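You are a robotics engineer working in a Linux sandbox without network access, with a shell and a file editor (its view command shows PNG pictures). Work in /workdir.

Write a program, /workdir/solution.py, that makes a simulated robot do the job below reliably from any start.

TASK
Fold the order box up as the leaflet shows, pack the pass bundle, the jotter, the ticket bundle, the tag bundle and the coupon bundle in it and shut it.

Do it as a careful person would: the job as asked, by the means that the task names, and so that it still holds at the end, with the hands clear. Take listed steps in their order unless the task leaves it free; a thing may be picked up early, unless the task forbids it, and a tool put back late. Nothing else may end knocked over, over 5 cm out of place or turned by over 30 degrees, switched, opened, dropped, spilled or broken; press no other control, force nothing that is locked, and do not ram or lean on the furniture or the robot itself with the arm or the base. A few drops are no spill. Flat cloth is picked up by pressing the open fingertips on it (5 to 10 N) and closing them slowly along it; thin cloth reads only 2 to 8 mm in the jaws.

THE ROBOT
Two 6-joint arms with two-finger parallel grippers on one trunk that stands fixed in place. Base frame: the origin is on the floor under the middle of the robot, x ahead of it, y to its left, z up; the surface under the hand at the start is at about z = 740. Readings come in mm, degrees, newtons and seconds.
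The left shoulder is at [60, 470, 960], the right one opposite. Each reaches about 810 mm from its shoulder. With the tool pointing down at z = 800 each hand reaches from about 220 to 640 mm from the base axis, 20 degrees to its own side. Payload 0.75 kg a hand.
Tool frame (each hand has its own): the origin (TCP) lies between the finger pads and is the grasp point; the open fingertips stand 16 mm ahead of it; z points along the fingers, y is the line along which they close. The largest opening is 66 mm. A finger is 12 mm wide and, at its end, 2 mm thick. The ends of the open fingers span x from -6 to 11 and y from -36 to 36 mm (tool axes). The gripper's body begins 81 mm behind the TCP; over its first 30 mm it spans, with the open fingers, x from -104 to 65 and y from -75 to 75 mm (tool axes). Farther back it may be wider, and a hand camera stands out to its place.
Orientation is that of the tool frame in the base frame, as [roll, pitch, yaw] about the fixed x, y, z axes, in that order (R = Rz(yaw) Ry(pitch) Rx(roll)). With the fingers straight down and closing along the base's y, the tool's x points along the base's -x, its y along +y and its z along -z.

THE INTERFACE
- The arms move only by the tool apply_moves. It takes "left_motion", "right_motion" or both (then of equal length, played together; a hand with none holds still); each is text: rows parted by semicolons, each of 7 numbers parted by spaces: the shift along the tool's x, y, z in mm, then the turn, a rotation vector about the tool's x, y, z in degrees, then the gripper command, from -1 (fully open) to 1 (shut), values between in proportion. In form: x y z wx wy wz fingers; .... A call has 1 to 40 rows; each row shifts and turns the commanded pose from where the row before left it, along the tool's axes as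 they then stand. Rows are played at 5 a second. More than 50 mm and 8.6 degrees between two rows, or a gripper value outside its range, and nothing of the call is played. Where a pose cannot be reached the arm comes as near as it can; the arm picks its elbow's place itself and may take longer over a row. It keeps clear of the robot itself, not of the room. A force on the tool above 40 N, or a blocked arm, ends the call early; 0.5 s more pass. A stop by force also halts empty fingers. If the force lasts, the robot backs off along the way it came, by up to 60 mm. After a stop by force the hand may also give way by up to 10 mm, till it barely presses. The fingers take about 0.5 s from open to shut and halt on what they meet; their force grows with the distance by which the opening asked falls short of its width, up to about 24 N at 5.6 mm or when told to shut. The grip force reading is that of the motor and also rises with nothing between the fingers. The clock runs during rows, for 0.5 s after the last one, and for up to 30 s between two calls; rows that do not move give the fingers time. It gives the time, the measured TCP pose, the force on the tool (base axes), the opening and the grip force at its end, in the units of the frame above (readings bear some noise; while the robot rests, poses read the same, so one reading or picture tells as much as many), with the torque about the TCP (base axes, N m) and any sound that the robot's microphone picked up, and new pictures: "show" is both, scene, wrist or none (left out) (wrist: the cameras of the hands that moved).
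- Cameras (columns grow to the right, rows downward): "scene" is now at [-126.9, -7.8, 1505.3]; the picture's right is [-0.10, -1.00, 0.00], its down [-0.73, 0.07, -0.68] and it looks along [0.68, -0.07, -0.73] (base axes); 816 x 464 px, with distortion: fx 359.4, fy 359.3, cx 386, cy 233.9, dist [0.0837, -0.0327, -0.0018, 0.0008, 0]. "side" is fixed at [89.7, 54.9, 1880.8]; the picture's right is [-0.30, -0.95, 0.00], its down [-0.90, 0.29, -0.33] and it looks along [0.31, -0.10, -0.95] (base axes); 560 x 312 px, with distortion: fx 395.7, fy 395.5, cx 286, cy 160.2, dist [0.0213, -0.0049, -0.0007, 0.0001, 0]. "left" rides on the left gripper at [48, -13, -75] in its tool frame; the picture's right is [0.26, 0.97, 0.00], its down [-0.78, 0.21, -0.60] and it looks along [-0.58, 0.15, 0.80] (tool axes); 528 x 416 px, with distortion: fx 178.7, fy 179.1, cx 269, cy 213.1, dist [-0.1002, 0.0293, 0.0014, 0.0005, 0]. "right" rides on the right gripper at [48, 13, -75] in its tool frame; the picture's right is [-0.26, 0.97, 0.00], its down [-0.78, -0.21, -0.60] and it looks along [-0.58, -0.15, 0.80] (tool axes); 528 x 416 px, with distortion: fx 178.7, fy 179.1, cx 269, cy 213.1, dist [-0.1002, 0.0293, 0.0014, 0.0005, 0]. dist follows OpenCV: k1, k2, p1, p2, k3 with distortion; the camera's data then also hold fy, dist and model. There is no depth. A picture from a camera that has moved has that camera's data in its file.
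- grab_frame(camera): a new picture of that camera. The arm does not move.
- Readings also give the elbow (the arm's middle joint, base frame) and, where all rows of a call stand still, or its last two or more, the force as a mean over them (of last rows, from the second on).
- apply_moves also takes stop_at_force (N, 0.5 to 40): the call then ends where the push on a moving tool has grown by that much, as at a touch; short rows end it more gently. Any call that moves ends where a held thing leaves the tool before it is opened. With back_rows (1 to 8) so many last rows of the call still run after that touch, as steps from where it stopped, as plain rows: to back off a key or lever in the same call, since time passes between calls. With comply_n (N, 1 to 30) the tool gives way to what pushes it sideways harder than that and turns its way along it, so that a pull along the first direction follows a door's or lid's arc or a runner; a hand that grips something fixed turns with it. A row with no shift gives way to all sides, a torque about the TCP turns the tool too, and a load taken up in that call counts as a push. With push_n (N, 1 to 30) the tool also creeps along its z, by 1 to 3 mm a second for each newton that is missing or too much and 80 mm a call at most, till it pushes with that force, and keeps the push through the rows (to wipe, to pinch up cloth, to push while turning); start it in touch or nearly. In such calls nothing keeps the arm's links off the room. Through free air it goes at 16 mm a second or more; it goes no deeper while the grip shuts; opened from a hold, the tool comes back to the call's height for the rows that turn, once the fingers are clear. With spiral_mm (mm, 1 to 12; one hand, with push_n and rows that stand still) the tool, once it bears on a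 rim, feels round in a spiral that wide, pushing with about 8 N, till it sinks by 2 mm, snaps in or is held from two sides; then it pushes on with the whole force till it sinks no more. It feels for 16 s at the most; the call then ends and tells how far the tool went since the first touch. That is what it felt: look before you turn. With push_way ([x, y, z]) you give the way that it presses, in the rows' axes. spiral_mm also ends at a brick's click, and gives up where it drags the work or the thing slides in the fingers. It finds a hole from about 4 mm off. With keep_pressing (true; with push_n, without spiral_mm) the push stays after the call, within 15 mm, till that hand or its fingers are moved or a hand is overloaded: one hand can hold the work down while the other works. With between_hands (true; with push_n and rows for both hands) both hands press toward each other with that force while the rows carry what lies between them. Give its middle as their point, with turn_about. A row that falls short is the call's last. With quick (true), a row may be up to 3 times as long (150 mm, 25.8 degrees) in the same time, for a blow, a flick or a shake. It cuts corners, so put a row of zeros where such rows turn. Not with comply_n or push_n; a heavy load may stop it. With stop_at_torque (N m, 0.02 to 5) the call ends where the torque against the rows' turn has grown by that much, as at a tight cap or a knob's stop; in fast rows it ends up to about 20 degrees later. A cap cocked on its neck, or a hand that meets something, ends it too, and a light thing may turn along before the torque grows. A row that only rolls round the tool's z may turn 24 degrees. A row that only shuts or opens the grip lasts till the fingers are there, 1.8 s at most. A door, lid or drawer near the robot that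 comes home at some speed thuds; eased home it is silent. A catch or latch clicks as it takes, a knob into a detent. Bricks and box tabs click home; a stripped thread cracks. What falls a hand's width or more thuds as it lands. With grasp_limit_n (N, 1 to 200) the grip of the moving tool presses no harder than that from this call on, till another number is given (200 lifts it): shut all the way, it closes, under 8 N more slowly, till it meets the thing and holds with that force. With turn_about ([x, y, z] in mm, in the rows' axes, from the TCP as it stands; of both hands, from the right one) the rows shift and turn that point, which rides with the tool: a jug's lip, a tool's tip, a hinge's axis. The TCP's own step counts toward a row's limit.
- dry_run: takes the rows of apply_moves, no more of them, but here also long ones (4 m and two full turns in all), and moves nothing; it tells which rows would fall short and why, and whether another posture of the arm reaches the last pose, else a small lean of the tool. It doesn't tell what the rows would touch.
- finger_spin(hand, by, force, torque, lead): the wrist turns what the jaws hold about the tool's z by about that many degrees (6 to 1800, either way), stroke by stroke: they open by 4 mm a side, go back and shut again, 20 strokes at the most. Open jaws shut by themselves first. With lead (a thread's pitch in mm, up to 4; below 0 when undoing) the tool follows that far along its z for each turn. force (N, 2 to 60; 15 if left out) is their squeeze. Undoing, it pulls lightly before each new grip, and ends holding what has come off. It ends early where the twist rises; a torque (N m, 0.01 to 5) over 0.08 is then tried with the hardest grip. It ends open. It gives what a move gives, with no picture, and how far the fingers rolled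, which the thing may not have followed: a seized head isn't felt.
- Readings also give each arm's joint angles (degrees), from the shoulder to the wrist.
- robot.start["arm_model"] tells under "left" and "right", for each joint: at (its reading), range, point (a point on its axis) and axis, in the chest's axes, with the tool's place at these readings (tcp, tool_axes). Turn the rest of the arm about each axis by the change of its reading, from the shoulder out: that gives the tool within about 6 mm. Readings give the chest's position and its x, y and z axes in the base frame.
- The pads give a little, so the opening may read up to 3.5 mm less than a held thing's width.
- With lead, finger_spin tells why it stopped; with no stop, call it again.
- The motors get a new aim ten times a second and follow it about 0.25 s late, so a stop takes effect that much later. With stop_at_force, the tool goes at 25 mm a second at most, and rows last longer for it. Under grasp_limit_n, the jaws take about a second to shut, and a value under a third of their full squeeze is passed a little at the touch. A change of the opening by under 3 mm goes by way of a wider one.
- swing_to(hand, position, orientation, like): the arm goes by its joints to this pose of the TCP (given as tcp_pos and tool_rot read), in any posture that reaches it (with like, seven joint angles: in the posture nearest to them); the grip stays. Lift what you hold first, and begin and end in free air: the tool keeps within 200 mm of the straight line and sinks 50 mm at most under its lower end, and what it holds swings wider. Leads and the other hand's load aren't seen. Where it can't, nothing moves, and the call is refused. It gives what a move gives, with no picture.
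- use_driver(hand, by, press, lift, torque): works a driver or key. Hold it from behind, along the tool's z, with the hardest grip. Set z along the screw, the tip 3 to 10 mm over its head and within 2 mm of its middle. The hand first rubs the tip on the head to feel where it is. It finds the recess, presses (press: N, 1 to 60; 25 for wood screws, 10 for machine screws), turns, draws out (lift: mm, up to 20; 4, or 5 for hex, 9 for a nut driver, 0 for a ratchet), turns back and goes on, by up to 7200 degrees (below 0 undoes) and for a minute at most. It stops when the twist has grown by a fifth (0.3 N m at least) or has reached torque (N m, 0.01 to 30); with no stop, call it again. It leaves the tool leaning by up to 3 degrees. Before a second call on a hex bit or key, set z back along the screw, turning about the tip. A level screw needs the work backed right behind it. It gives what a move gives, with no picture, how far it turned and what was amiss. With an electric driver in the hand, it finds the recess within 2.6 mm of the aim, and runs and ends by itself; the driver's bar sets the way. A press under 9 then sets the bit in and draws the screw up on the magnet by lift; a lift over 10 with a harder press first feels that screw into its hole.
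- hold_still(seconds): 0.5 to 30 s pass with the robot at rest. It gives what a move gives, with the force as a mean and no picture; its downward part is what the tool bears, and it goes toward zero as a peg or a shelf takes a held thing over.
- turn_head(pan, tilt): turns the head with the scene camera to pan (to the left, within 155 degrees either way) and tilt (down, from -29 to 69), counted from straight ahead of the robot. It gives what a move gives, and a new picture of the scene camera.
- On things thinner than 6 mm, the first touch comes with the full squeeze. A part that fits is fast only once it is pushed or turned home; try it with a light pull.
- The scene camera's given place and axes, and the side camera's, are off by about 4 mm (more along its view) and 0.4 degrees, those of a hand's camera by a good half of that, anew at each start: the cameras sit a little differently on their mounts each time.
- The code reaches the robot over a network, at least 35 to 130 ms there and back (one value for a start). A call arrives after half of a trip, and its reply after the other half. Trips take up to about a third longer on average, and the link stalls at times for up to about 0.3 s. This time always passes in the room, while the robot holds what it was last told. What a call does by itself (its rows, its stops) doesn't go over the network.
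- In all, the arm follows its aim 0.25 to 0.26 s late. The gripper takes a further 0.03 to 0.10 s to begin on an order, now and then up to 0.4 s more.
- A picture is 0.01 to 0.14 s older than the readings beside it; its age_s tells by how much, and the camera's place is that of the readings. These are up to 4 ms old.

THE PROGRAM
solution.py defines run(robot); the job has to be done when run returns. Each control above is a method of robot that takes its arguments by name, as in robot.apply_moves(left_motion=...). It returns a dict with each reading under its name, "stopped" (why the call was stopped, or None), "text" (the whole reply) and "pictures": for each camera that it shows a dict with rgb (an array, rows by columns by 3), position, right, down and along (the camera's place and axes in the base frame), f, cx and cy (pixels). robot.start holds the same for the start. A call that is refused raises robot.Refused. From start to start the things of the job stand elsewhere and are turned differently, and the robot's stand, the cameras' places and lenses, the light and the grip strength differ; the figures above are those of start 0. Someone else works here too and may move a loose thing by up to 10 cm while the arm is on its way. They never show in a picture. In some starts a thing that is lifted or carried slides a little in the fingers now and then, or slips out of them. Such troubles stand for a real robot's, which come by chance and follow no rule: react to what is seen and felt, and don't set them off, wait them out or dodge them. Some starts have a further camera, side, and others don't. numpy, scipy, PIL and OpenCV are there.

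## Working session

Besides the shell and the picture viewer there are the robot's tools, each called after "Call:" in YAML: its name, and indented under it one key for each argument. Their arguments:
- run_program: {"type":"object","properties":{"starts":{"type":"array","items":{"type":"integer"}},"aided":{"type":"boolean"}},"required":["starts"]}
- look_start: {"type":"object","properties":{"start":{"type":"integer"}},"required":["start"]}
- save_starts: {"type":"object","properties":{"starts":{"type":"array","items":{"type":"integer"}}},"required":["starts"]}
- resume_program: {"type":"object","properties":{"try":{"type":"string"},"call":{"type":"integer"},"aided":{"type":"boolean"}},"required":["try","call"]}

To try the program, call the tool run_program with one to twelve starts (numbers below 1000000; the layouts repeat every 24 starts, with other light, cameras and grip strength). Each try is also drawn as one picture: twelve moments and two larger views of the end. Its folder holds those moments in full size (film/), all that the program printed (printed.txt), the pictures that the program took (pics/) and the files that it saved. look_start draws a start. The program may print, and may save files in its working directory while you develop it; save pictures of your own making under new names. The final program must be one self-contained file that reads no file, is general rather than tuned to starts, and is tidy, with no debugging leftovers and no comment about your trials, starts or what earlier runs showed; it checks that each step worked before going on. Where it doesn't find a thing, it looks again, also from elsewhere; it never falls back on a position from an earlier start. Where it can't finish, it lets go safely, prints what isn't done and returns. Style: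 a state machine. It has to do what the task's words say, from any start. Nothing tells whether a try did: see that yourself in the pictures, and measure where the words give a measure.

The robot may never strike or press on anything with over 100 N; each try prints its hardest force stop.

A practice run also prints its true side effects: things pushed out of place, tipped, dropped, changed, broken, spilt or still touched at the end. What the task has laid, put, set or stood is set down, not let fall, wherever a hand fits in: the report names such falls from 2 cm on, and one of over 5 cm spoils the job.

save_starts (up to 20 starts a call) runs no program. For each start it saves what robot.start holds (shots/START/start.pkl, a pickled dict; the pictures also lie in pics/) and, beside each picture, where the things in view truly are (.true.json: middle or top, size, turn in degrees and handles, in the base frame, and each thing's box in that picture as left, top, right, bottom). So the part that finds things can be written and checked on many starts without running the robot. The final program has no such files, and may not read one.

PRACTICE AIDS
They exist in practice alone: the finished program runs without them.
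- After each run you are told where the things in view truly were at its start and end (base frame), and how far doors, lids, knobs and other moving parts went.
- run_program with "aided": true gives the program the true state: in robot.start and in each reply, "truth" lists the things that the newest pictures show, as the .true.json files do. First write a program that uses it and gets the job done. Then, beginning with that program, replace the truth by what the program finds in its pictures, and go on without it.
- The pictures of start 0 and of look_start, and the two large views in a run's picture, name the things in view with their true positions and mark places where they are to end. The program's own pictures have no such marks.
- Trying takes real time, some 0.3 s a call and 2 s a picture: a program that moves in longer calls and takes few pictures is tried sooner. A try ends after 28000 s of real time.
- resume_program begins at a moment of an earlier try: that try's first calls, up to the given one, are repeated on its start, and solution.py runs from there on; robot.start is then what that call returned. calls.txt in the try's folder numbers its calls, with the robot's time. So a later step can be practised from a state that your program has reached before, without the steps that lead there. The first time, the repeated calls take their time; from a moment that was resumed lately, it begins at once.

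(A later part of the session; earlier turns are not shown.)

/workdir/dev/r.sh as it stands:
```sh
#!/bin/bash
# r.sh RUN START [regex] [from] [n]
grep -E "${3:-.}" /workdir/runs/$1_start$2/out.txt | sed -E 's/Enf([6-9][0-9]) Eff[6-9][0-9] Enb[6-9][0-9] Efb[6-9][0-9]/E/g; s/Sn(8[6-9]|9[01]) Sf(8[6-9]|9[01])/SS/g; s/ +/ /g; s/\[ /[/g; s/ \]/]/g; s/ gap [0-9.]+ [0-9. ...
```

Call:
run_program:
  starts: [48,49,50,51,52,53,54,55,56,57]

```text
start 48: the program ran to its end; ended at 994 s after 496 calls; force stops 0; side effects: none; picture: runs/072_start48/film.png
truly, at the start (base frame, mm): order box middle [429.0, -9.0, 741.0], turned -164.0 degrees; pass bundle middle [344.0, 384.0, 748.0], turned 69.0 degrees; order box inside top [430.0, -11.0, 743.0], turned -164.0 degrees; jotter middle [547.0, 389.0, 748.0], turned 61.0 degrees; ticket bundle middle [256.0, -279.0, 748.0], turned 95.0 degrees; tag bundle middle [353.0, -396.0, 748.0], turned -115.0 degrees; coupon bundle middle [571.0, -435.0, 748.0], turned -55.0 degrees; order box right back ear middle [344.0, -155.0, 741.0], turned to 0.0 degrees (shut 90.0, open 0.0); order box right lid wing middle [386.0, -264.0, 741.0], turned to 0.0 degrees (shut 90.0, open 0.0); order box back wall middle [462.0, -122.0, 741.0], turned to -0.0 degrees (shut 90.0, open 0.0); order box front wall middle [397.0, 103.0, 741.0], turned to -0.0 degrees (shut 90.0, open 0.0); order box right front ear middle [279.0, 70.0, 741.0], turned to -0.0 degrees (shut 90.0, open 0.0); order box wall top middle [389.0, 131.0, 741.0], turned to -0.0 degrees (shut 90.0, open 0.0); order box inner wall middle [381.0, 158.0, 741.0], turned to -0.0 degrees (shut 90.0, open 0.0); order box lid middle [493.0, -230.0, 741.0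], turned to 0.0 degrees (shut 90.0, open 0.0); order box right side middle [312.0, -43.0, 741.0], turned to 0.0 degrees (shut 90.0, open 0.0)
truly, at the end (base frame, mm): order box middle [405.0, 10.0, 741.0], turned -174.0 degrees; pass bundle middle [441.0, 32.0, 751.0], turned -85.0 degrees; order box inside top [405.0, 8.0, 743.0], turned -174.0 degrees; jotter middle [440.0, 29.0, 767.0], turned -85.0 degrees; ticket bundle middle [359.0, 25.0, 751.0], turned -83.0 degrees; tag bundle middle [358.0, 25.0, 767.0], turned 96.0 degrees; coupon bundle middle [407.0, -50.0, 751.0], turned -174.0 degrees; order box wall top middle [396.0, 98.0, 792.0], turned to 92.6 degrees (shut 90.0, open 0.0); order box front wall middle [395.0, 101.0, 767.0], turned to 89.4 degrees (shut 90.0, open 0.0); order box right front ear middle [329.0, 91.0, 767.0], turned to 89.6 degrees (shut 90.0, open 0.0); order box inner wall middle [396.0, 94.0, 767.0], turned to 86.6 degrees (shut 90.0, open 0.0); order box right back ear middle [346.0, -85.0, 767.0], turned to 89.4 degrees (shut 90.0, open 0.0); order box lid flap middle [397.0, 89.0, 768.0], turned to 86.3 degrees (shut 90.0, open 0.0); order box left front ear middle [463.0, 105.0, 767.0], turned to 89.6 degrees (shut 90.0, open 0.0); order box back wall middle [414.0, -82.0, 767.0], turned to 87.6 degrees (shut 90.0, open 0.0)
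truly, parts that move: order box right back ear turns from 90 (shut) to 0 (open) degrees: 0 at the start, -30.7 to 139.5 on the way, 89.4 at the end; order box right lid wing turns from 90 (shut) to 0 (open) degrees: 0 at the start, 0 to 160.3 on the way, 90.1 at the end; order box back wall turns from 90 (shut) to 0 (open) degrees: -0 at the start, -0.3 to 90.5 on the way, 87.6 at the end; order box front wall turns from 90 (shut) to 0 (open) degrees: -0 at the start, -0.2 to 90.6 on the way, 89.4 at the end; order box right front ear turns from 90 (shut) to 0 (open) degrees: -0 at the start, -30.2 to 147.1 on the way, 89.6 at the end; order box wall top turns from 90 (shut) to 0 (open) degrees: -0 at the start, -0 to 124.7 on the way, 92.6 at the end; order box inner wall turns from 90 (shut) to 0 (open) degrees: -0 at the start, -2.5 to 109.1 on the way, 86.6 at the end; order box lid turns from 90 (shut) to 0 (open) degrees: 0 at the start, -1.4 to 93.5 on the way, 93.5 at the end

start 49: the program ran to its end; ended at 1050 s after 511 calls; force stops 0; side effects: none; picture: runs/072_start49/film.png
truly, at the start (base frame, mm): order box middle [375.0, 85.0, 741.0], turned -171.0 degrees; pass bundle middle [401.0, 463.0, 748.0], turned 96.0 degrees; order box inside top [375.0, 83.0, 743.0], turned -171.0 degrees; jotter middle [558.0, 455.0, 748.0], turned -122.0 degrees; ticket bundle middle [535.0, -418.0, 748.0], turned 163.0 degrees; tag bundle middle [618.0, -243.0, 748.0], turned -178.0 degrees; coupon bundle middle [412.0, -341.0, 748.0], turned -166.0 degrees; order box right lid wing middle [301.0, -163.0, 741.0], turned to 0.0 degrees (shut 90.0, open 0.0); order box front wall middle [356.0, 201.0, 741.0], turned to -0.0 degrees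 (shut 90.0, open 0.0); order box wall top middle [351.0, 229.0, 741.0], turned to -0.0 degrees (shut 90.0, open 0.0); order box lid middle [411.0, -142.0, 741.0], turned to 0.0 degrees (shut 90.0, open 0.0); order box right back ear middle [273.0, -50.0, 741.0], turned to 0.0 degrees (shut 90.0, open 0.0); order box inner wall middle [347.0, 257.0, 741.0], turned to -0.0 degrees (shut 90.0, open 0.0); order box back wall middle [393.0, -31.0, 741.0], turned to -0.0 degrees (shut 90.0, open 0.0); order box left front ear middle [476.0, 220.0, 741.0], turned to -0.0 degrees (shut 90.0, open 0.0); order box right front ear middle [235.0, 181.0, 741.0], turned to -0.0 degrees (shut 90.0, open 0.0)
truly, at the end (base frame, mm): order box middle [408.0, 3.0, 741.0], turned -175.0 degrees; pass bundle middle [446.0, 27.0, 751.0], turned -85.0 degrees; order box inside top [408.0, 1.0, 743.0], turned -175.0 degrees; jotter middle [448.0, 25.0, 767.0], turned 98.0 degrees; ticket bundle middle [364.0, 16.0, 751.0], turned 95.0 degrees; tag bundle middle [362.0, 24.0, 767.0], turned -85.0 degrees; coupon bundle middle [408.0, -56.0, 751.0], turned -175.0 degrees; order box wall top middle [400.0, 91.0, 793.0], turned to 89.9 degrees (shut 90.0, open 0.0); order box right back ear middle [347.0, -91.0, 767.0], turned to 89.5 degrees (shut 90.0, open 0.0); order box front wall middle [400.0, 94.0, 767.0], turned to 89.4 degrees (shut 90.0, open 0.0); order box right front ear middle [333.0, 86.0, 767.0], turned to 89.6 degrees (shut 90.0, open 0.0); order box inner wall middle [401.0, 87.0, 767.0], turned to 89.4 degrees (shut 90.0, open 0.0); order box back wall middle [415.0, -89.0, 767.0], turned to 87.6 degrees (shut 90.0, open 0.0); order box lid flap middle [401.0, 83.0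, 768.0], turned to 86.3 degrees (shut 90.0, open 0.0); order box left front ear middle [468.0, 97.0, 767.0], turned to 89.6 degrees (shut 90.0, open 0.0)
truly, parts that move: order box right lid wing turns from 90 (shut) to 0 (open) degrees: 0 at the start, 0 to 162.2 on the way, 89.9 at the end; order box front wall turns from 90 (shut) to 0 (open) degrees: -0 at the start, -0.2 to 90.7 on the way, 89.4 at the end; order box wall top turns from 90 (shut) to 0 (open) degrees: -0 at the start, -0 to 120.4 on the way, 89.9 at the end; order box lid turns from 90 (shut) to 0 (open) degrees: 0 at the start, -1.3 to 93.4 on the way, 93.4 at the end; order box right back ear turns from 90 (shut) to 0 (open) degrees: 0 at the start, -32.2 to 137.6 on the way, 89.5 at the end; order box inner wall turns from 90 (shut) to 0 (open) degrees: -0 at the start, -0 to 109 on the way, 89.4 at the end; order box back wall turns from 90 (shut) to 0 (open) degrees: -0 at the start, -1.2 to 90.5 on the way, 87.6 at the end; order box left front ear turns from 90 (shut) to 0 (open) degrees: -0 at the start, -38.7 to 144.1 on the way, 89.6 at the end

start 50: the program ran to its end; ended at 1096 s after 563 calls; force stops 0; side effects: none; picture: runs/072_start50/film.png
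truly, at the start (base frame, mm): order box middle [411.0, 80.0, 741.0], turned -172.0 degrees; pass bundle middle [373.0, 376.0, 748.0], turned -28.0 degrees; order box inside top [411.0, 78.0, 743.0], turned -172.0 degrees; jotter middle [561.0, 384.0, 748.0], turned 42.0 degrees; ticket bundle middle [626.0, -300.0, 748.0], turned -62.0 degrees; tag bundle middle [332.0, -444.0, 748.0], turned 96.0 degrees; coupon bundle middle [509.0, -386.0, 748.0], turned -136.0 degrees; order box right front ear middle [274.0, 180.0, 741.0], turned to -0.0 degrees (shut 90.0, open 0.0); order box right side middle [289.0, 63.0, 741.0], turned to 0.0 degrees (shut 90.0, open 0.0); order box front wall middle [394.0, 196.0, 741.0], turned to -0.0 degrees (shut 90.0, open 0.0); order box right lid wing middle [332.0, -166.0, 741.0], turned to 0.0 degrees (shut 90.0, open 0.0); order box wall top middle [390.0, 225.0, 741.0], turned to -0.0 degrees (shut 90.0, open 0.0); order box inner wall middle [387.0, 253.0, 741.0], turned to -0.0 degrees (shut 90.0, open 0.0); order box right back ear middle [306.0, -52.0, 741.0], turned to 0.0 degrees (shut 90.0, open 0.0); order box lid middle [442.0, -147.0, 741.0], turned to 0.0 degrees (shut 90.0, open 0.0); order box back wall middle [427.0, -36.0, 741.0], turned to -0.0 degrees (shut 90.0, open 0.0)
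truly, at the end (base frame, mm): order box middle [412.0, 13.0, 741.0], turned -173.0 degrees; pass bundle middle [450.0, 36.0, 751.0], turned -84.0 degrees; order box inside top [413.0, 12.0, 743.0], turned -173.0 degrees; jotter middle [450.0, 35.0, 767.0], turned -81.0 degrees; ticket bundle middle [366.0, 27.0, 751.0], turned -82.0 degrees; tag bundle middle [368.0, 30.0, 767.0], turned 96.0 degrees; coupon bundle middle [417.0, -46.0, 751.0], turned 7.0 degrees; order box wall top middle [401.0, 101.0, 793.0], turned to 90.1 degrees (shut 90.0, open 0.0); order box front wall middle [401.0, 105.0, 767.0], turned to 89.4 degrees (shut 90.0, open 0.0); order box right front ear middle [334.0, 93.0, 767.0], turned to 89.6 degrees (shut 90.0, open 0.0); order box inner wall middle [402.0, 98.0, 767.0], turned to 89.1 degrees (shut 90.0, open 0.0); order box lid flap middle [402.0, 93.0, 773.0], turned to 87.5 degrees (shut 90.0, open 0.0); order box right back ear middle [356.0, -83.0, 767.0], turned to 89.4 degrees (shut 90.0, open 0.0); order box left front ear middle [468.0, 110.0, 767.0], turned to 89.6 degrees (shut 90.0, open 0.0); order box back wall middle [424.0, -78.0, 767.0], turned to 87.5 degrees (shut 90.0, open 0.0)
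truly, parts that move: order box right front ear turns from 90 (shut) to 0 (open) degrees: -0 at the start, -64 to 145.7 on the way, 89.6 at the end; order box right side turns from 90 (shut) to 0 (open) degrees: 0 at the start, 0 to 158.4 on the way, 89.2 at the end; order box front wall turns from 90 (shut) to 0 (open) degrees: -0 at the start, -0.2 to 90.6 on the way, 89.4 at the end; order box right lid wing turns from 90 (shut) to 0 (open) degrees: 0 at the start, 0 to 160.4 on the way, 89.9 at the end; order box wall top turns from 90 (shut) to 0 (open) degrees: -0 at the start, -0 to 122.7 on the way, 90.1 at the end; order box inner wall turns from 90 (shut) to 0 (open) degrees: -0 at the start, -0.1 to 109.1 on the way, 89.1 at the end; order box right back ear turns from 90 (shut) to 0 (open) degrees: 0 at the start, -64.3 to 137.6 on the way, 89.4 at the end; order box lid turns from 90 (shut) to 0 (open) degrees: 0 at the start, -1.3 to 92.1 on the way, 92.1 at the end

start 51: the program ran to its end; ended at 965 s after 480 calls; force stops 0; side effects: none; picture: runs/072_start51/film.png
truly, at the start (base frame, mm): order box middle [467.0, 58.0, 741.0], turned 172.0 degrees; pass bundle middle [310.0, 389.0, 748.0], turned 57.0 degrees; order box inside top [467.0, 56.0, 743.0], turned 172.0 degrees; jotter middle [520.0, 361.0, 748.0], turned 168.0 degrees; ticket bundle middle [379.0, -480.0, 748.0], turned -46.0 degrees; tag bundle middle [557.0, -350.0, 748.0], turned -171.0 degrees; coupon bundle middle [547.0, -469.0, 748.0], turned -33.0 degrees; order box lid flap middle [421.0, -276.0, 741.0], turned to 0.0 degrees (shut 90.0, open 0.0); order box lid middle [436.0, -169.0, 741.0], turned to 0.0 degrees (shut 90.0, open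 0.0); order box left lid wing middle [546.0, -188.0, 741.0], turned to 0.0 degrees (shut 90.0, open 0.0); order box right lid wing middle [325.0, -157.0, 741.0], turned to 0.0 degrees (shut 90.0, open 0.0); order box right side middle [346.0, 74.0, 741.0], turned to 0.0 degrees (shut 90.0, open 0.0); order box right back ear middle [330.0, -41.0, 741.0], turned to 0.0 degrees (shut 90.0, open 0.0); order box right front ear middle [362.0, 191.0, 741.0], turned to -0.0 degrees (shut 90.0, open 0.0); order box back wall middle [451.0, -58.0, 741.0], turned to -0.0 degrees (shut 90.0, open 0.0); order box left back ear middle [572.0, -75.0, 741.0], turned to 0.0 degrees (shut 90.0, open 0.0)
truly, at the end (base frame, mm): order box middle [416.0, 6.0, 741.0], turned -174.0 degrees; pass bundle middle [453.0, 29.0, 751.0], turned -83.0 degrees; order box inside top [416.0, 4.0, 743.0], turned -174.0 degrees; jotter middle [454.0, 29.0, 767.0], turned 96.0 degrees; ticket bundle middle [372.0, 17.0, 751.0], turned -83.0 degrees; tag bundle middle [374.0, 27.0, 767.0], turned 96.0 degrees; coupon bundle middle [423.0, -54.0, 751.0], turned -174.0 degrees; order box wall top middle [407.0, 94.0, 792.0], turned to 93.0 degrees (shut 90.0, open 0.0); order box front wall middle [406.0, 97.0, 767.0], turned to 89.5 degrees (shut 90.0, open 0.0); order box right back ear middle [357.0, -89.0, 767.0], turned to 89.4 degrees (shut 90.0, open 0.0); order box inner wall middle [407.0, 90.0, 767.0], turned to 86.2 degrees (shut 90.0, open 0.0); order box lid flap middle [407.0, 86.0, 766.0], turned to 85.5 degrees (shut 90.0, open 0.0); order box back wall middle [425.0, -86.0, 767.0], turned to 87.7 degrees (shut 90.0, open 0.0); order box left front ear middle [474.0, 101.0, 767.0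], turned to 89.6 degrees (shut 90.0, open 0.0)
truly, parts that move: order box lid flap turns from 90 (shut) to 0 (open) degrees: 0 at the start, 0 to 105.3 on the way, 85.5 at the end; order box lid turns from 90 (shut) to 0 (open) degrees: 0 at the start, -1.2 to 94.2 on the way, 94.2 at the end; order box left lid wing turns from 90 (shut) to 0 (open) degrees: 0 at the start, 0 to 166.6 on the way, 94.4 at the end; order box right lid wing turns from 90 (shut) to 0 (open) degrees: 0 at the start, 0 to 163.1 on the way, 90.7 at the end; order box right side turns from 90 (shut) to 0 (open) degrees: 0 at the start, 0 to 155.9 on the way, 89.6 at the end; order box right back ear turns from 90 (shut) to 0 (open) degrees: 0 at the start, -61.7 to 140.5 on the way, 89.4 at the end; order box right front ear turns from 90 (shut) to 0 (open) degrees: -0 at the start, -61.7 to 145 on the way, 89.6 at the end; order box back wall turns from 90 (shut) to 0 (open) degrees: -0 at the start, -0.1 to 90.5 on the way, 87.7 at the end

start 52: the program ran to its end; ended at 1046 s after 515 calls; force stops 0; side effects: none; picture: runs/072_start52/film.png
truly, at the start (base frame, mm): order box middle [473.0, -9.0, 741.0], turned 177.0 degrees; pass bundle middle [288.0, 448.0, 748.0], turned -90.0 degrees; order box inside top [473.0, -11.0, 743.0], turned 177.0 degrees; jotter middle [497.0, 366.0, 748.0], turned -81.0 degrees; ticket bundle middle [301.0, -449.0, 748.0], turned 152.0 degrees; tag bundle middle [449.0, -498.0, 748.0], turned 118.0 degrees; coupon bundle middle [287.0, -366.0, 748.0], turned 179.0 degrees; order box lid flap middle [455.0, -345.0, 741.0], turned to 0.0 degrees (shut 90.0, open 0.0); order box right lid wing middle [349.0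, -235.0, 741.0], turned to 0.0 degrees (shut 90.0, open 0.0); order box lid middle [461.0, -238.0, 741.0], turned to 0.0 degrees (shut 90.0, open 0.0); order box right side middle [351.0, -2.0, 741.0], turned to 0.0 degrees (shut 90.0, open 0.0); order box right front ear middle [358.0, 115.0, 741.0], turned to -0.0 degrees (shut 90.0, open 0.0); order box right back ear middle [345.0, -119.0, 741.0], turned to 0.0 degrees (shut 90.0, open 0.0); order box left lid wing middle [572.0, -247.0, 741.0], turned to 0.0 degrees (shut 90.0, open 0.0); order box back wall middle [467.0, -126.0, 741.0], turned to -0.0 degrees (shut 90.0, open 0.0); order box front wall middle [479.0, 108.0, 741.0], turned to -0.0 degrees (shut 90.0, open 0.0)
truly, at the end (base frame, mm): order box middle [412.0, 11.0, 741.0], turned -173.0 degrees; pass bundle middle [449.0, 35.0, 751.0], turned 96.0 degrees; order box inside top [412.0, 10.0, 743.0], turned -173.0 degrees; jotter middle [449.0, 37.0, 767.0], turned 96.0 degrees; ticket bundle middle [365.0, 26.0, 751.0], turned 97.0 degrees; tag bundle middle [365.0, 24.0, 767.0], turned 97.0 degrees; coupon bundle middle [415.0, -46.0, 751.0], turned -173.0 degrees; order box wall top middle [400.0, 99.0, 792.0], turned to 92.4 degrees (shut 90.0, open 0.0); order box front wall middle [400.0, 103.0, 767.0], turned to 89.4 degrees (shut 90.0, open 0.0); order box right front ear middle [334.0, 91.0, 767.0], turned to 89.6 degrees (shut 90.0, open 0.0); order box lid flap middle [402.0, 91.0, 774.0], turned to 87.8 degrees (shut 90.0, open 0.0); order box inner wall middle [401.0, 95.0, 767.0], turned to 86.8 degrees (shut 90.0, open 0.0); order box right back ear middle [355.0, -85.0, 767.0], turned to 89.4 degrees (shut 90.0, open 0.0);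 order box left front ear middle [467.0, 108.0, 767.0], turned to 89.6 degrees (shut 90.0, open 0.0); order box back wall middle [423.0, -81.0, 767.0], turned to 87.5 degrees (shut 90.0, open 0.0)
truly, parts that move: order box lid flap turns from 90 (shut) to 0 (open) degrees: 0 at the start, 0 to 104.8 on the way, 87.8 at the end; order box right lid wing turns from 90 (shut) to 0 (open) degrees: 0 at the start, 0 to 158.3 on the way, 89.4 at the end; order box lid turns from 90 (shut) to 0 (open) degrees: 0 at the start, -1.3 to 91.7 on the way, 91.7 at the end; order box right side turns from 90 (shut) to 0 (open) degrees: 0 at the start, 0 to 151.5 on the way, 89.5 at the end; order box right front ear turns from 90 (shut) to 0 (open) degrees: -0 at the start, -41 to 147.2 on the way, 89.6 at the end; order box right back ear turns from 90 (shut) to 0 (open) degrees: 0 at the start, -41.5 to 140.2 on the way, 89.4 at the end; order box left lid wing turns from 90 (shut) to 0 (open) degrees: 0 at the start, 0 to 162.1 on the way, 91.4 at the end; order box back wall turns from 90 (shut) to 0 (open) degrees: -0 at the start, -0.2 to 90.5 on the way, 87.5 at the end

start 53: the program ran to its end; ended at 968 s after 491 calls; force stops 0; side effects: none; picture: runs/072_start53/film.png
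truly, at the start (base frame, mm): order box middle [351.0, 1.0, 741.0], turned -146.0 degrees; pass bundle middle [375.0, 290.0, 748.0], turned -29.0 degrees; order box inside top [352.0, -1.0, 743.0], turned -146.0 degrees; jotter middle [501.0, 418.0, 748.0], turned -65.0 degrees; ticket bundle middle [554.0, -429.0, 748.0], turned -176.0 degrees; tag bundle middle [611.0, -322.0, 748.0], turned 127.0 degrees; coupon bundle middle [311.0, -352.0, 748.0], turned 102.0 degrees; order box right back ear middle [315.0, -164.0, 741.0], turned to 0.0 degrees (shut 90.0, open 0.0); order box right lid wing middle [387.0, -255.0, 741.0], turned to 0.0 degrees (shut 90.0, open 0.0); order box back wall middle [416.0, -97.0, 741.0], turned to -0.0 degrees (shut 90.0, open 0.0); order box lid middle [478.0, -190.0, 741.0], turned to 0.0 degrees (shut 90.0, open 0.0); order box right side middle [250.0, -67.0, 741.0], turned to 0.0 degrees (shut 90.0, open 0.0); order box lid flap middle [538.0, -280.0, 741.0], turned to 0.0 degrees (shut 90.0, open 0.0); order box front wall middle [286.0, 98.0, 741.0], turned to -0.0 degrees (shut 90.0, open 0.0); order box wall top middle [270.0, 122.0, 741.0], turned to -0.0 degrees (shut 90.0, open 0.0); order box inner wall middle [255.0, 146.0, 741.0], turned to -0.0 degrees (shut 90.0, open 0.0)
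truly, at the end (base frame, mm): order box middle [412.0, 13.0, 741.0], turned -173.0 degrees; pass bundle middle [449.0, 35.0, 751.0], turned -83.0 degrees; order box inside top [412.0, 11.0, 743.0], turned -173.0 degrees; jotter middle [450.0, 36.0, 767.0], turned 100.0 degrees; ticket bundle middle [366.0, 27.0, 751.0], turned 98.0 degrees; tag bundle middle [366.0, 33.0, 767.0], turned 98.0 degrees; coupon bundle middle [414.0, -47.0, 751.0], turned -173.0 degrees; order box wall top middle [402.0, 101.0, 793.0], turned to 88.5 degrees (shut 90.0, open 0.0); order box front wall middle [401.0, 104.0, 767.0], turned to 89.4 degrees (shut 90.0, open 0.0); order box right front ear middle [335.0, 93.0, 767.0], turned to 89.6 degrees (shut 90.0, open 0.0); order box inner wall middle [402.0, 97.0, 768.0], turned to 90.7 degrees (shut 90.0, open 0.0); order box lid flap middle [403.0, 93.0, 770.0], turned to 86.9 degrees (shut 90.0, open 0.0); order box left front ear middle [469.0, 109.0, 767.0], turned to 89.6 degrees (shut 90.0, open 0.0); order box right back ear middle [355.0, -83.0, 767.0], turned to 89.5 degrees (shut 90.0, open 0.0); order box back wall middle [423.0, -79.0, 767.0], turned to 87.6 degrees (shut 90.0, open 0.0)
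truly, parts that move: order box right back ear turns from 90 (shut) to 0 (open) degrees: 0 at the start, -60 to 137.2 on the way, 89.5 at the end; order box right lid wing turns from 90 (shut) to 0 (open) degrees: 0 at the start, 0 to 160.6 on the way, 90.3 at the end; order box back wall turns from 90 (shut) to 0 (open) degrees: -0 at the start, -0.1 to 90.5 on the way, 87.6 at the end; order box lid turns from 90 (shut) to 0 (open) degrees: 0 at the start, -1.1 to 92.8 on the way, 92.8 at the end; order box right side turns from 90 (shut) to 0 (open) degrees: 0 at the start, 0 to 157.1 on the way, 89.1 at the end; order box lid flap turns from 90 (shut) to 0 (open) degrees: 0 at the start, 0 to 105.8 on the way, 86.9 at the end; order box front wall turns from 90 (shut) to 0 (open) degrees: -0 at the start, -0.2 to 90.6 on the way, 89.4 at the end; order box wall top turns from 90 (shut) to 0 (open) degrees: -0 at the start, -0 to 118.6 on the way, 88.5 at the end

start 54: the program ran to its end; ended at 1071 s after 557 calls; force stops 0; side effects: none; picture: runs/072_start54/film.png
truly, at the start (base frame, mm): order box middle [417.0, 192.0, 741.0], turned 154.0 degrees; pass bundle middle [350.0, 456.0, 748.0], turned 51.0 degrees; order box inside top [417.0, 190.0, 743.0], turned 154.0 degrees; jotter middle [517.0, 429.0, 748.0], turned 168.0 degrees; ticket bundle middle [469.0, -415.0, 748.0], turned -30.0 degrees; tag bundle middle [267.0, -333.0, 748.0], turned -48.0 degrees; coupon bundle middle [407.0, -212.0, 748.0], turned 78.0 degrees; order box inner wall middle [495.0, 348.0, 741.0], turned to -0.0 degrees (shut 90.0, open 0.0); order box wall top middle [483.0, 323.0, 741.0], turned to -0.0 degrees (shut 90.0, open 0.0);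 order box front wall middle [470.0, 297.0, 741.0], turned to -0.0 degrees (shut 90.0, open 0.0); order box lid flap middle [267.0, -110.0, 741.0], turned to 0.0 degrees (shut 90.0, open 0.0); order box left lid wing middle [414.0, -66.0, 741.0], turned to 0.0 degrees (shut 90.0, open 0.0); order box right front ear middle [360.0, 351.0, 741.0], turned to -0.0 degrees (shut 90.0, open 0.0); order box lid middle [315.0, -13.0, 741.0], turned to 0.0 degrees (shut 90.0, open 0.0); order box left front ear middle [579.0, 243.0, 741.0], turned to -0.0 degrees (shut 90.0, open 0.0); order box right side middle [308.0, 246.0, 741.0], turned to 0.0 degrees (shut 90.0, open 0.0)
truly, at the end (base frame, mm): order box middle [413.0, 14.0, 741.0], turned -173.0 degrees; pass bundle middle [452.0, 40.0, 751.0], turned -84.0 degrees; order box inside top [414.0, 13.0, 743.0], turned -173.0 degrees; jotter middle [452.0, 38.0, 767.0], turned 96.0 degrees; ticket bundle middle [370.0, 30.0, 751.0], turned -84.0 degrees; tag bundle middle [366.0, 33.0, 767.0], turned -84.0 degrees; coupon bundle middle [414.0, -42.0, 751.0], turned 7.0 degrees; order box wall top middle [403.0, 102.0, 793.0], turned to 89.0 degrees (shut 90.0, open 0.0); order box front wall middle [403.0, 106.0, 767.0], turned to 89.4 degrees (shut 90.0, open 0.0); order box right front ear middle [336.0, 95.0, 767.0], turned to 89.6 degrees (shut 90.0, open 0.0); order box inner wall middle [404.0, 99.0, 768.0], turned to 90.2 degrees (shut 90.0, open 0.0); order box lid flap middle [404.0, 94.0, 765.0], turned to 85.4 degrees (shut 90.0, open 0.0); order box right back ear middle [356.0, -81.0, 767.0], turned to 89.6 degrees (shut 90.0, open 0.0); order box left front ear middle [470.0, 110.0, 767.0], turned to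 89.6 degrees (shut 90.0, open 0.0); order box back wall middle [424.0, -78.0, 767.0], turned to 87.7 degrees (shut 90.0, open 0.0)
truly, parts that move: order box inner wall turns from 90 (shut) to 0 (open) degrees: -0 at the start, -2 to 109.2 on the way, 90.2 at the end; order box wall top turns from 90 (shut) to 0 (open) degrees: -0 at the start, -0 to 122 on the way, 89 at the end; order box front wall turns from 90 (shut) to 0 (open) degrees: -0 at the start, -0.2 to 90.5 on the way, 89.4 at the end; order box lid flap turns from 90 (shut) to 0 (open) degrees: 0 at the start, 0 to 103.1 on the way, 85.4 at the end; order box left lid wing turns from 90 (shut) to 0 (open) degrees: 0 at the start, 0 to 169.1 on the way, 94 at the end; order box right front ear turns from 90 (shut) to 0 (open) degrees: -0 at the start, -31.9 to 146.7 on the way, 89.6 at the end; order box lid turns from 90 (shut) to 0 (open) degrees: 0 at the start, -1.1 to 94.3 on the way, 94.3 at the end; order box left front ear turns from 90 (shut) to 0 (open) degrees: -0 at the start, -53.3 to 143.8 on the way, 89.6 at the end

start 55: the program ran to its end; ended at 1095 s after 567 calls; force stops 1, the hardest at 40 N; side effects: none; picture: runs/072_start55/film.png
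truly, at the start (base frame, mm): order box middle [388.0, 69.0, 741.0], turned -161.0 degrees; pass bundle middle [326.0, 441.0, 748.0], turned -39.0 degrees; order box inside top [389.0, 67.0, 743.0], turned -161.0 degrees; jotter middle [283.0, 308.0, 748.0], turned 119.0 degrees; ticket bundle middle [255.0, -315.0, 748.0], turned -77.0 degrees; tag bundle middle [542.0, -436.0, 748.0], turned -45.0 degrees; coupon bundle middle [386.0, -413.0, 748.0], turned -86.0 degrees; order box right lid wing middle [357.0, -188.0, 741.0], turned to 0.0 degrees (shut 90.0, open 0.0); order box lid middle [462.0, -148.0, 741.0], turned to 0.0 degrees (shut 90.0, open 0.0); order box right back ear middle [310.0, -81.0, 741.0], turned to 0.0 degrees (shut 90.0, open 0.0); order box back wall middle [426.0, -42.0, 741.0], turned to -0.0 degrees (shut 90.0, open 0.0); order box lid flap middle [497.0, -250.0, 741.0], turned to 0.0 degrees (shut 90.0, open 0.0); order box left lid wing middle [569.0, -115.0, 741.0], turned to 0.0 degrees (shut 90.0, open 0.0); order box front wall middle [350.0, 180.0, 741.0], turned to -0.0 degrees (shut 90.0, open 0.0); order box right side middle [273.0, 29.0, 741.0], turned to 0.0 degrees (shut 90.0, open 0.0); order box wall top middle [341.0, 207.0, 741.0], turned to -0.0 degrees (shut 90.0, open 0.0)
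truly, at the end (base frame, mm): order box middle [413.0, 10.0, 741.0], turned -173.0 degrees; pass bundle middle [450.0, 34.0, 751.0], turned -84.0 degrees; order box inside top [413.0, 9.0, 743.0], turned -173.0 degrees; ticket bundle middle [369.0, 25.0, 751.0], turned -84.0 degrees; tag bundle middle [367.0, 25.0, 767.0], turned -83.0 degrees; coupon bundle middle [416.0, -47.0, 751.0], turned -173.0 degrees; order box wall top middle [403.0, 98.0, 793.0], turned to 78.9 degrees (shut 90.0, open 0.0); order box front wall middle [402.0, 102.0, 767.0], turned to 89.6 degrees (shut 90.0, open 0.0); order box right front ear middle [336.0, 91.0, 767.0], turned to 89.6 degrees (shut 90.0, open 0.0); order box right back ear middle [355.0, -85.0, 767.0], turned to 89.9 degrees (shut 90.0, open 0.0); order box inner wall middle [403.0, 95.0, 769.0], turned to 100.1 degrees (shut 90.0, open 0.0); order box lid flap middle [403.0, 90.0, 767.0], turned to 85.9 degrees (shut 90.0, open 0.0); order box left front ear middle [470.0, 106.0, 767.0], turned to 89.6 degrees (shut 90.0, open 0.0); order box back wall middle [423.0, -82.0, 767.0], turned to 87.7 degrees (shut 90.0, open 0.0)
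truly, parts that move: order box right lid wing turns from 90 (shut) to 0 (open) degrees: 0 at the start, 0 to 163.2 on the way, 90.5 at the end; order box lid turns from 90 (shut) to 0 (open) degrees: 0 at the start, -1.3 to 93.9 on the way, 93.9 at the end; order box right back ear turns from 90 (shut) to 0 (open) degrees: 0 at the start, -37.1 to 137.1 on the way, 89.9 at the end; order box back wall turns from 90 (shut) to 0 (open) degrees: -0 at the start, -0.2 to 90.5 on the way, 87.7 at the end; order box lid flap turns from 90 (shut) to 0 (open) degrees: 0 at the start, 0 to 108.5 on the way, 85.9 at the end; order box left lid wing turns from 90 (shut) to 0 (open) degrees: 0 at the start, 0 to 168 on the way, 99.2 at the end; order box front wall turns from 90 (shut) to 0 (open) degrees: -0 at the start, -0.2 to 90.6 on the way, 89.6 at the end; order box right side turns from 90 (shut) to 0 (open) degrees: 0 at the start, 0 to 150.3 on the way, 89.5 at the end

start 56: the program ran to its end; ended at 1043 s after 508 calls; force stops 0; side effects: none; picture: runs/072_start56/film.png
truly, at the start (base frame, mm): order box middle [322.0, -22.0, 741.0], turned -177.0 degrees; pass bundle middle [350.0, 387.0, 748.0], turned -53.0 degrees; order box inside top [322.0, -24.0, 743.0], turned -177.0 degrees; jotter middle [378.0, 275.0, 748.0], turned -89.0 degrees; ticket bundle middle [681.0, -368.0, 748.0], turned -26.0 degrees; tag bundle middle [304.0, -474.0, 748.0], turned 176.0 degrees; coupon bundle middle [548.0, -436.0, 748.0], turned 103.0 degrees; order box lid middle [334.0, -251.0, 741.0], turned to 0.0 degrees (shut 90.0, open 0.0); order box back wall middle [328.0, -139.0, 741.0], turned to -0.0 degrees (shut 90.0, open 0.0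); order box left lid wing middle [446.0, -249.0, 741.0], turned to 0.0 degrees (shut 90.0, open 0.0); order box front wall middle [316.0, 95.0, 741.0], turned to -0.0 degrees (shut 90.0, open 0.0); order box wall top middle [314.0, 124.0, 741.0], turned to -0.0 degrees (shut 90.0, open 0.0); order box left back ear middle [450.0, -132.0, 741.0], turned to 0.0 degrees (shut 90.0, open 0.0); order box inner wall middle [313.0, 152.0, 741.0], turned to -0.0 degrees (shut 90.0, open 0.0); order box right lid wing middle [223.0, -260.0, 741.0], turned to 0.0 degrees (shut 90.0, open 0.0); order box left front ear middle [438.0, 102.0, 741.0], turned to -0.0 degrees (shut 90.0, open 0.0)
truly, at the end (base frame, mm): order box middle [405.0, 10.0, 741.0], turned -174.0 degrees; pass bundle middle [443.0, 33.0, 751.0], turned -83.0 degrees; order box inside top [405.0, 8.0, 743.0], turned -174.0 degrees; jotter middle [442.0, 31.0, 767.0], turned -86.0 degrees; ticket bundle middle [364.0, 19.0, 751.0], turned 96.0 degrees; tag bundle middle [358.0, 24.0, 767.0], turned 96.0 degrees; coupon bundle middle [408.0, -51.0, 751.0], turned 5.0 degrees; order box wall top middle [396.0, 98.0, 793.0], turned to 89.7 degrees (shut 90.0, open 0.0); order box front wall middle [396.0, 101.0, 767.0], turned to 89.4 degrees (shut 90.0, open 0.0); order box right front ear middle [329.0, 91.0, 767.0], turned to 89.6 degrees (shut 90.0, open 0.0); order box inner wall middle [397.0, 94.0, 767.0], turned to 89.5 degrees (shut 90.0, open 0.0); order box lid flap middle [397.0, 89.0, 771.0], turned to 87.0 degrees (shut 90.0, open 0.0); order box right back ear middle [347.0, -85.0, 767.0], turned to 89.4 degrees (shut 90.0, open 0.0); order box back wall middle [415.0, -83.0, 767.0], turned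 to 87.5 degrees (shut 90.0, open 0.0)
truly, parts that move: order box lid turns from 90 (shut) to 0 (open) degrees: 0 at the start, -1.5 to 92.7 on the way, 92.7 at the end; order box back wall turns from 90 (shut) to 0 (open) degrees: -0 at the start, -1.5 to 90.5 on the way, 87.5 at the end; order box left lid wing turns from 90 (shut) to 0 (open) degrees: 0 at the start, 0 to 164.4 on the way, 92.1 at the end; order box front wall turns from 90 (shut) to 0 (open) degrees: -0 at the start, -0.6 to 90.6 on the way, 89.4 at the end; order box wall top turns from 90 (shut) to 0 (open) degrees: -0 at the start, -0 to 124.7 on the way, 89.7 at the end; order box left back ear turns from 90 (shut) to 0 (open) degrees: 0 at the start, -34 to 145.1 on the way, 84.9 at the end; order box inner wall turns from 90 (shut) to 0 (open) degrees: -0 at the start, -0.8 to 109.2 on the way, 89.5 at the end; order box right lid wing turns from 90 (shut) to 0 (open) degrees: 0 at the start, 0 to 162.8 on the way, 90 at the end

start 57: the program ran to its end; ended at 1030 s after 524 calls; force stops 0; side effects: none; picture: runs/072_start57/film.png
truly, at the start (base frame, mm): order box middle [379.0, 79.0, 741.0], turned -161.0 degrees; pass bundle middle [345.0, 397.0, 748.0], turned 38.0 degrees; order box inside top [380.0, 78.0, 743.0], turned -161.0 degrees; jotter middle [472.0, 413.0, 748.0], turned 24.0 degrees; ticket bundle middle [321.0, -290.0, 748.0], turned 169.0 degrees; tag bundle middle [460.0, -398.0, 748.0], turned 91.0 degrees; coupon bundle middle [645.0, -343.0, 748.0], turned 11.0 degrees; order box front wall middle [341.0, 190.0, 741.0], turned to -0.0 degrees (shut 90.0, open 0.0); order box right side middle [264.0, 39.0, 741.0], turned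 to 0.0 degrees (shut 90.0, open 0.0); order box wall top middle [331.0, 217.0, 741.0], turned to -0.0 degrees (shut 90.0, open 0.0); order box right front ear middle [226.0, 150.0, 741.0], turned to -0.0 degrees (shut 90.0, open 0.0); order box right lid wing middle [350.0, -177.0, 741.0], turned to 0.0 degrees (shut 90.0, open 0.0); order box inner wall middle [322.0, 244.0, 741.0], turned to -0.0 degrees (shut 90.0, open 0.0); order box right back ear middle [303.0, -71.0, 741.0], turned to 0.0 degrees (shut 90.0, open 0.0); order box left side middle [495.0, 119.0, 741.0], turned to 0.0 degrees (shut 90.0, open 0.0); order box back wall middle [418.0, -32.0, 741.0], turned to -0.0 degrees (shut 90.0, open 0.0)
truly, at the end (base frame, mm): order box middle [410.0, 5.0, 741.0], turned -174.0 degrees; pass bundle middle [446.0, 28.0, 751.0], turned -84.0 degrees; order box inside top [410.0, 3.0, 743.0], turned -174.0 degrees; jotter middle [447.0, 28.0, 767.0], turned -86.0 degrees; ticket bundle middle [366.0, 20.0, 751.0], turned 96.0 degrees; tag bundle middle [365.0, 27.0, 767.0], turned -83.0 degrees; coupon bundle middle [412.0, -54.0, 751.0], turned 6.0 degrees; order box wall top middle [401.0, 93.0, 793.0], turned to 89.8 degrees (shut 90.0, open 0.0); order box front wall middle [400.0, 96.0, 767.0], turned to 89.4 degrees (shut 90.0, open 0.0); order box right back ear middle [352.0, -90.0, 767.0], turned to 89.5 degrees (shut 90.0, open 0.0); order box right front ear middle [334.0, 86.0, 767.0], turned to 89.6 degrees (shut 90.0, open 0.0); order box inner wall middle [401.0, 89.0, 767.0], turned to 89.4 degrees (shut 90.0, open 0.0); order box lid flap middle [401.0, 85.0, 769.0], turned to 86.6 degrees (shut 90.0, open 0.0); order box back wall middle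 [420.0, -87.0, 767.0], turned to 87.6 degrees (shut 90.0, open 0.0); order box left front ear middle [468.0, 100.0, 767.0], turned to 89.6 degrees (shut 90.0, open 0.0)
truly, parts that move: order box front wall turns from 90 (shut) to 0 (open) degrees: -0 at the start, -0.2 to 90.6 on the way, 89.4 at the end; order box right side turns from 90 (shut) to 0 (open) degrees: 0 at the start, 0 to 158.3 on the way, 89.1 at the end; order box wall top turns from 90 (shut) to 0 (open) degrees: -0 at the start, -0 to 123.7 on the way, 89.8 at the end; order box right front ear turns from 90 (shut) to 0 (open) degrees: -0 at the start, -62.6 to 147.7 on the way, 89.6 at the end; order box right lid wing turns from 90 (shut) to 0 (open) degrees: 0 at the start, 0 to 163 on the way, 90.5 at the end; order box inner wall turns from 90 (shut) to 0 (open) degrees: -0 at the start, -0.8 to 104 on the way, 89.4 at the end; order box right back ear turns from 90 (shut) to 0 (open) degrees: 0 at the start, -65.5 to 138.1 on the way, 89.5 at the end; order box left side turns from 90 (shut) to 0 (open) degrees: 0 at the start, 0 to 146 on the way, 89.6 at the end
```

```bash
cd /workdir && for s in 48 49 50 51 52 53 54 55 56 57; do echo "== $s"; dev/r.sh 072 $s 'TROUBLE|GIVE|pressed|thud' 1 12; done; dev/r.sh 072 55 . | grep -n "" | sed -n 1,1p; grep -n -B12 -A6 TROUBLE runs/072_start55/out.txt | cut -c1-200 | head -60
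```

```text
== 48
 TROUBLE 46 clear the fingers did not close on the ticket bundle
 pressed [3.1, 4.7, 29.5] [0.4 2.1 4.]
== 49
 TROUBLE 46 clear the fingers did not close on the coupon bundle
 pressed [3.0, 3.9, 30.3] [0.7 2.8 4.6]
== 50
 pressed [2.4, 5.1, 28.5] [2.4 3.5 4.4]
== 51
 pressed [4.8, 10.2, 30.0] [0.5 2.9 4.5]
== 52
 pressed [3.1, 4.6, 30.9] [1.2 0.4 3.8]
 TROUBLE 393 work stopped in row 11 (left hand): the held thing left the tool; the commanded pose is now the measured one
== 53
 pressed [3.3, 6.7, 31.5] [0.4 1.3 2.8]
== 54
 pressed [6.2, 10.6, 30.4] [0. 1.8 4.1]
== 55
 TROUBLE 105 clear stopped in row 4 (right hand): the force on the tool passed its limit at 40 N (the readings are from after the stop); the commanded pose is now the measured one
 pressed [1.9, 4.0, 30.0] [-0.4 2.7 3.8]
== 56
 TROUBLE 187 work the inner fingertip slid onto the inner wall
 pressed [2.7, 6.8, 30.9] [0.7 1. 2.4]
== 57
 pressed [1.5, 3.5, 30.2] [1.1 1.1 1.9]
1: fit [99.2] [246] (387 70 18.8) 
52-  transfer ticket bundle right -11
53-  choose {'right': 16}
54-  park ticket bundle [ 310.  -490.   -49.6] 11
55-  transfer ticket bundle right -8
56-  choose {'right': 16}
57-  park ticket bundle [ 450.  -490.    42.1] 8
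58-  transfer ticket bundle right -11
59-  choose {'right': 16}
60-  park ticket bundle [ 310.  -490.   -49.6] 11
61-  transfer ticket bundle right -8
62-  choose {'right': 16}
63-105 t184 r tip [-191.5 -431.1   18.4] err [-0.6 -0.2  6.4] 0.3 F [-1.1 -0.5  4.9] gap 14.1 0.0 stopped in row 4 (right hand): the force on the tool passed its limit  
64:  TROUBLE 105 clear stopped in row 4 (right hand): the force on the tool passed its limit at 40 N (the readings are from after the stop); the commanded pose is now the measured one
65-  fit [98.] [519] (389 70 18.2)  
66-  see ticket bundle scene [ 326. -385.  -74.] 0.71 rival 0.17 [0.71, 0.17] 
67-  park ticket bundle [ 310.  -490.   -49.6] 12
68-  transfer ticket bundle right 8
69-  see ticket bundle right [ 329. -386.  -74.] 0.80 rival 0.19 [0.8, 0.12] 
70-  transfer ticket bundle right 8
```

View /workdir/runs/072_start50/film.png

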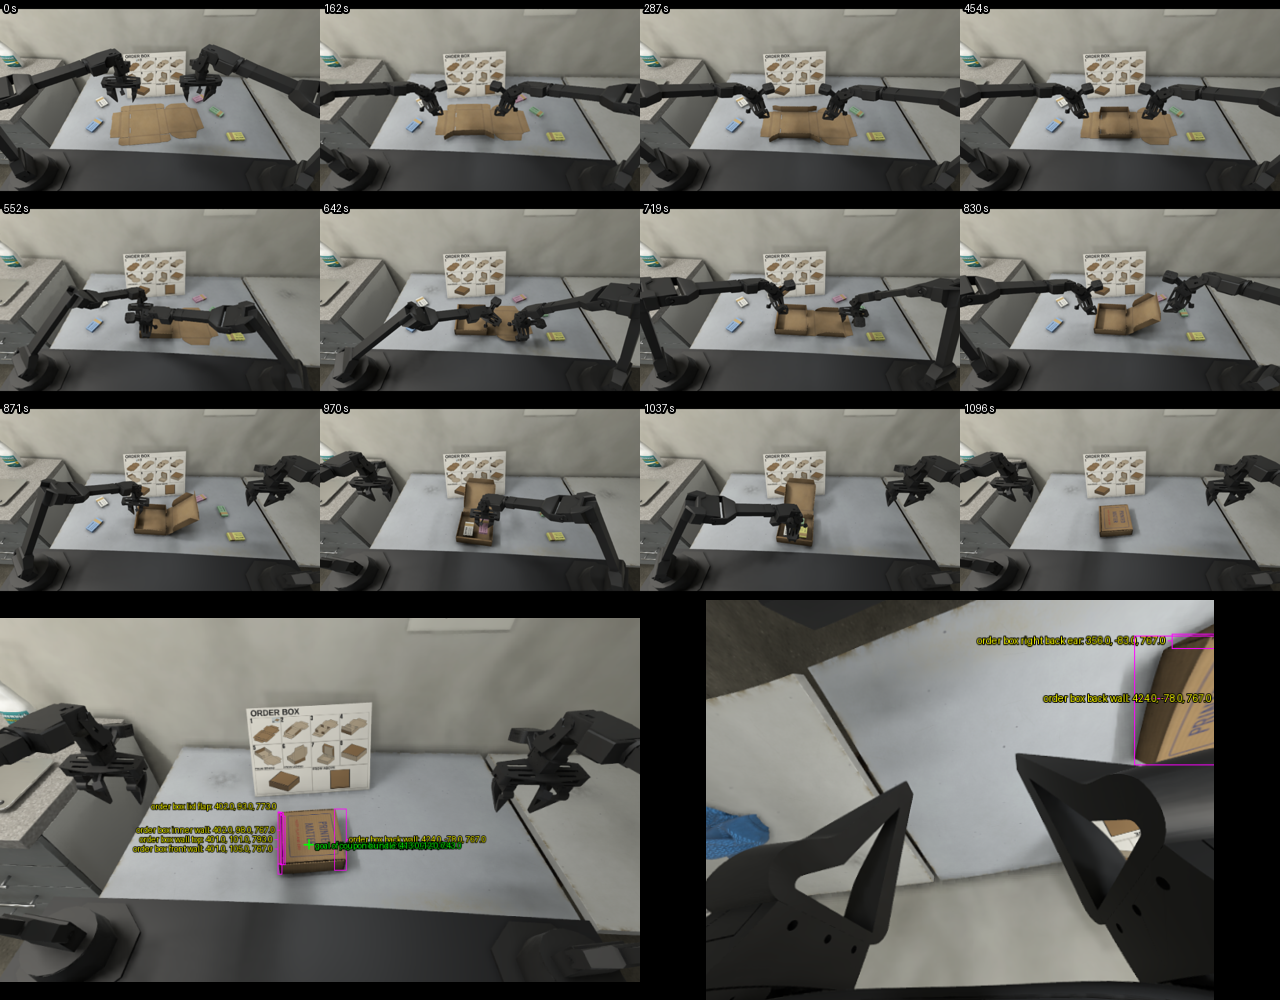

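```bash
cd /workdir && dev/r.sh 072 55 . 14 52 | cut -c1-150; echo; grep -B8 -A8 TROUBLE runs/072_start52/out.txt | cut -c1-190;  grep -B5 -A6 TROUBLE runs/072_start48/out.txt | cut -c1-150
```

```text
== MARK cal call 38 t 56.8 (389 70 18.3) 
 see pass bundle scene [328. 438. -42.] 0.68 rival 0.27 [0.68, 0.4] 
 see jotter scene [281. 306. 116.] 0.69 rival 0.17 [0.69, 0.36] 
 see ticket bundle scene [250. -314. -80.] 0.72 rival 0.16 [0.72, 0.14] 
 see tag bundle scene [537. -436. -46.] 0.79 rival 0.31 [0.79, 0.31] 
 see coupon bundle scene [381. -412. -88.] 0.72 rival 0.34 [0.72, 0.22] 
 park jotter [290. 340. -29.5] 3
 transfer jotter left 12
 see jotter left [281. 309. 110.] 0.66 rival 0.16 [0.66, 0.26] 
 transfer jotter left 12
 touch 0.5 [-0.9, 0.3, 11.8]
 see jotter left [292.9 340.7 158.5] 0.75 rival 0.18 [0.75, 0.01] 
 slid -1.7
 down [-0.8 0.6 0.8]
 see jotter left [289. 337. 152.5] 0.65 rival 0.23 [0.65, 0.07] 
 park ticket bundle [270. -430. 10.8] 17
 transfer ticket bundle right -11
 choose {'right': 25}
 park ticket bundle [310. -490. -49.6] 14
 transfer ticket bundle right 11
 see ticket bundle right [342.2 -399.4 -76.] 0.84 rival 0.18 [0.84, 0.09] 
 transfer ticket bundle right -8
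 park ticket bundle [310. -490. -49.6] 11
 transfer ticket bundle right -8
 choose {'right': 16}
 park ticket bundle [450. -490. 42.1] 8
 transfer ticket bundle right -11
 choose {'right': 16}
 park ticket bundle [310. -490. -49.6] 11
 transfer ticket bundle right -8
 choose {'right': 16}
 park ticket bundle [450. -490. 42.1] 8
 transfer ticket bundle right -11
 choose {'right': 16}
 park ticket bundle [310. -490. -49.6] 11
 transfer ticket bundle right -8
 choose {'right': 16}
 park ticket bundle [450. -490. 42.1] 8
 transfer ticket bundle right -11
 choose {'right': 16}
 park ticket bundle [310. -490. -49.6] 11
 transfer ticket bundle right -8
 choose {'right': 16}
 park ticket bundle [450. -490. 42.1] 8
 transfer ticket bundle right -11
 choose {'right': 16}
 park ticket bundle [310. -490. -49.6] 11
 transfer ticket bundle right -8
 choose {'right': 16}
105 t184 r tip [-191.5 -431.1 18.4] err [-0.6 -0.2 6.4] 0.3 F [-1.1 -0.5 4.9] gap 14.1 0.0 stopped in row 4 (right hand): the force on the tool passed
 TROUBLE 105 clear stopped in row 4 (right hand): the force on the tool passed its limit at 40 N (the readings are from after the stop); the commanded
 fit [98.] [519] (389 70 18.2) 

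  confirm 0.95 [0.6 0.5 0.3]
  drag grip 8.6 24.6
  fit [83.7] [422] (356 1 84.4) F90 T90 I90 B38 L6 P55 Sn91 Sf91 Wn97 Wf94 Enf84 Eff84 Enb81 Efb85 
  transfer pass bundle left 12
  see pass bundle left [292. 449. -90.] 0.81 rival 0.25 [0.81, 0.42] 
  transfer pass bundle left 12
  touch -1.2 [-5.7, 1.1, 20.9]
393 t819 l tip [331.8  57.8  27.7] err [153.6  54.   -4.8] 37.1 F [-1.3 -4.5 -2.7] gap 41.9 0.1 stopped in row 11 (left hand): the held thing left the tool; the comma 
  TROUBLE 393 work stopped in row 11 (left hand): the held thing left the tool; the commanded pose is now the measured one
  fit [83.4] [417] (356 1 84.4) F90 T90 I90 B38 L6 P55 Sn91 Sf91 Wn97 Wf94 Enf84 Eff84 Enb81 Efb85 
  see pass bundle scene [ 306.  399. -102.] 0.70 rival 0.24 [0.7, 0.43] 
  transfer pass bundle left 12
  see pass bundle left [ 309.  400. -102.] 0.79 rival 0.23 [0.79, 0.41] 
  transfer pass bundle left 12
  touch -1.0 [0.9, 0.4, 9.7]
  see pass bundle left [ 368.3  179.1 -155.9] 0.57 rival 0.07 [0.57, 0.21] 
  slid -1.4
  park ticket bundle [ 330.  -490.    -4.2] 15
  transfer ticket bundle right 1
  see ticket bundle right [ 263. -276.   96.] 0.70 rival 0.16 [0.7, 0.22] 
  transfer ticket bundle right 0
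  touch 2.0 [-3.5, -4.6, 21.2]
  TROUBLE 46 clear the fingers did not close on the ticket bundle
  fit [98.2] [540] (437 -5 16.0)  
  see ticket bundle scene [ 293. -210.   98.] 0.70 rival 0.17 [0.7, 0.23] 
  park ticket bundle [ 330.  -490.    -4.2] 19
  transfer ticket bundle right 12
  see ticket bundle right [ 295. -211.   96.] 0.79 rival 0.16 [0.79, 0.22] 
  transfer ticket bundle right 12
```

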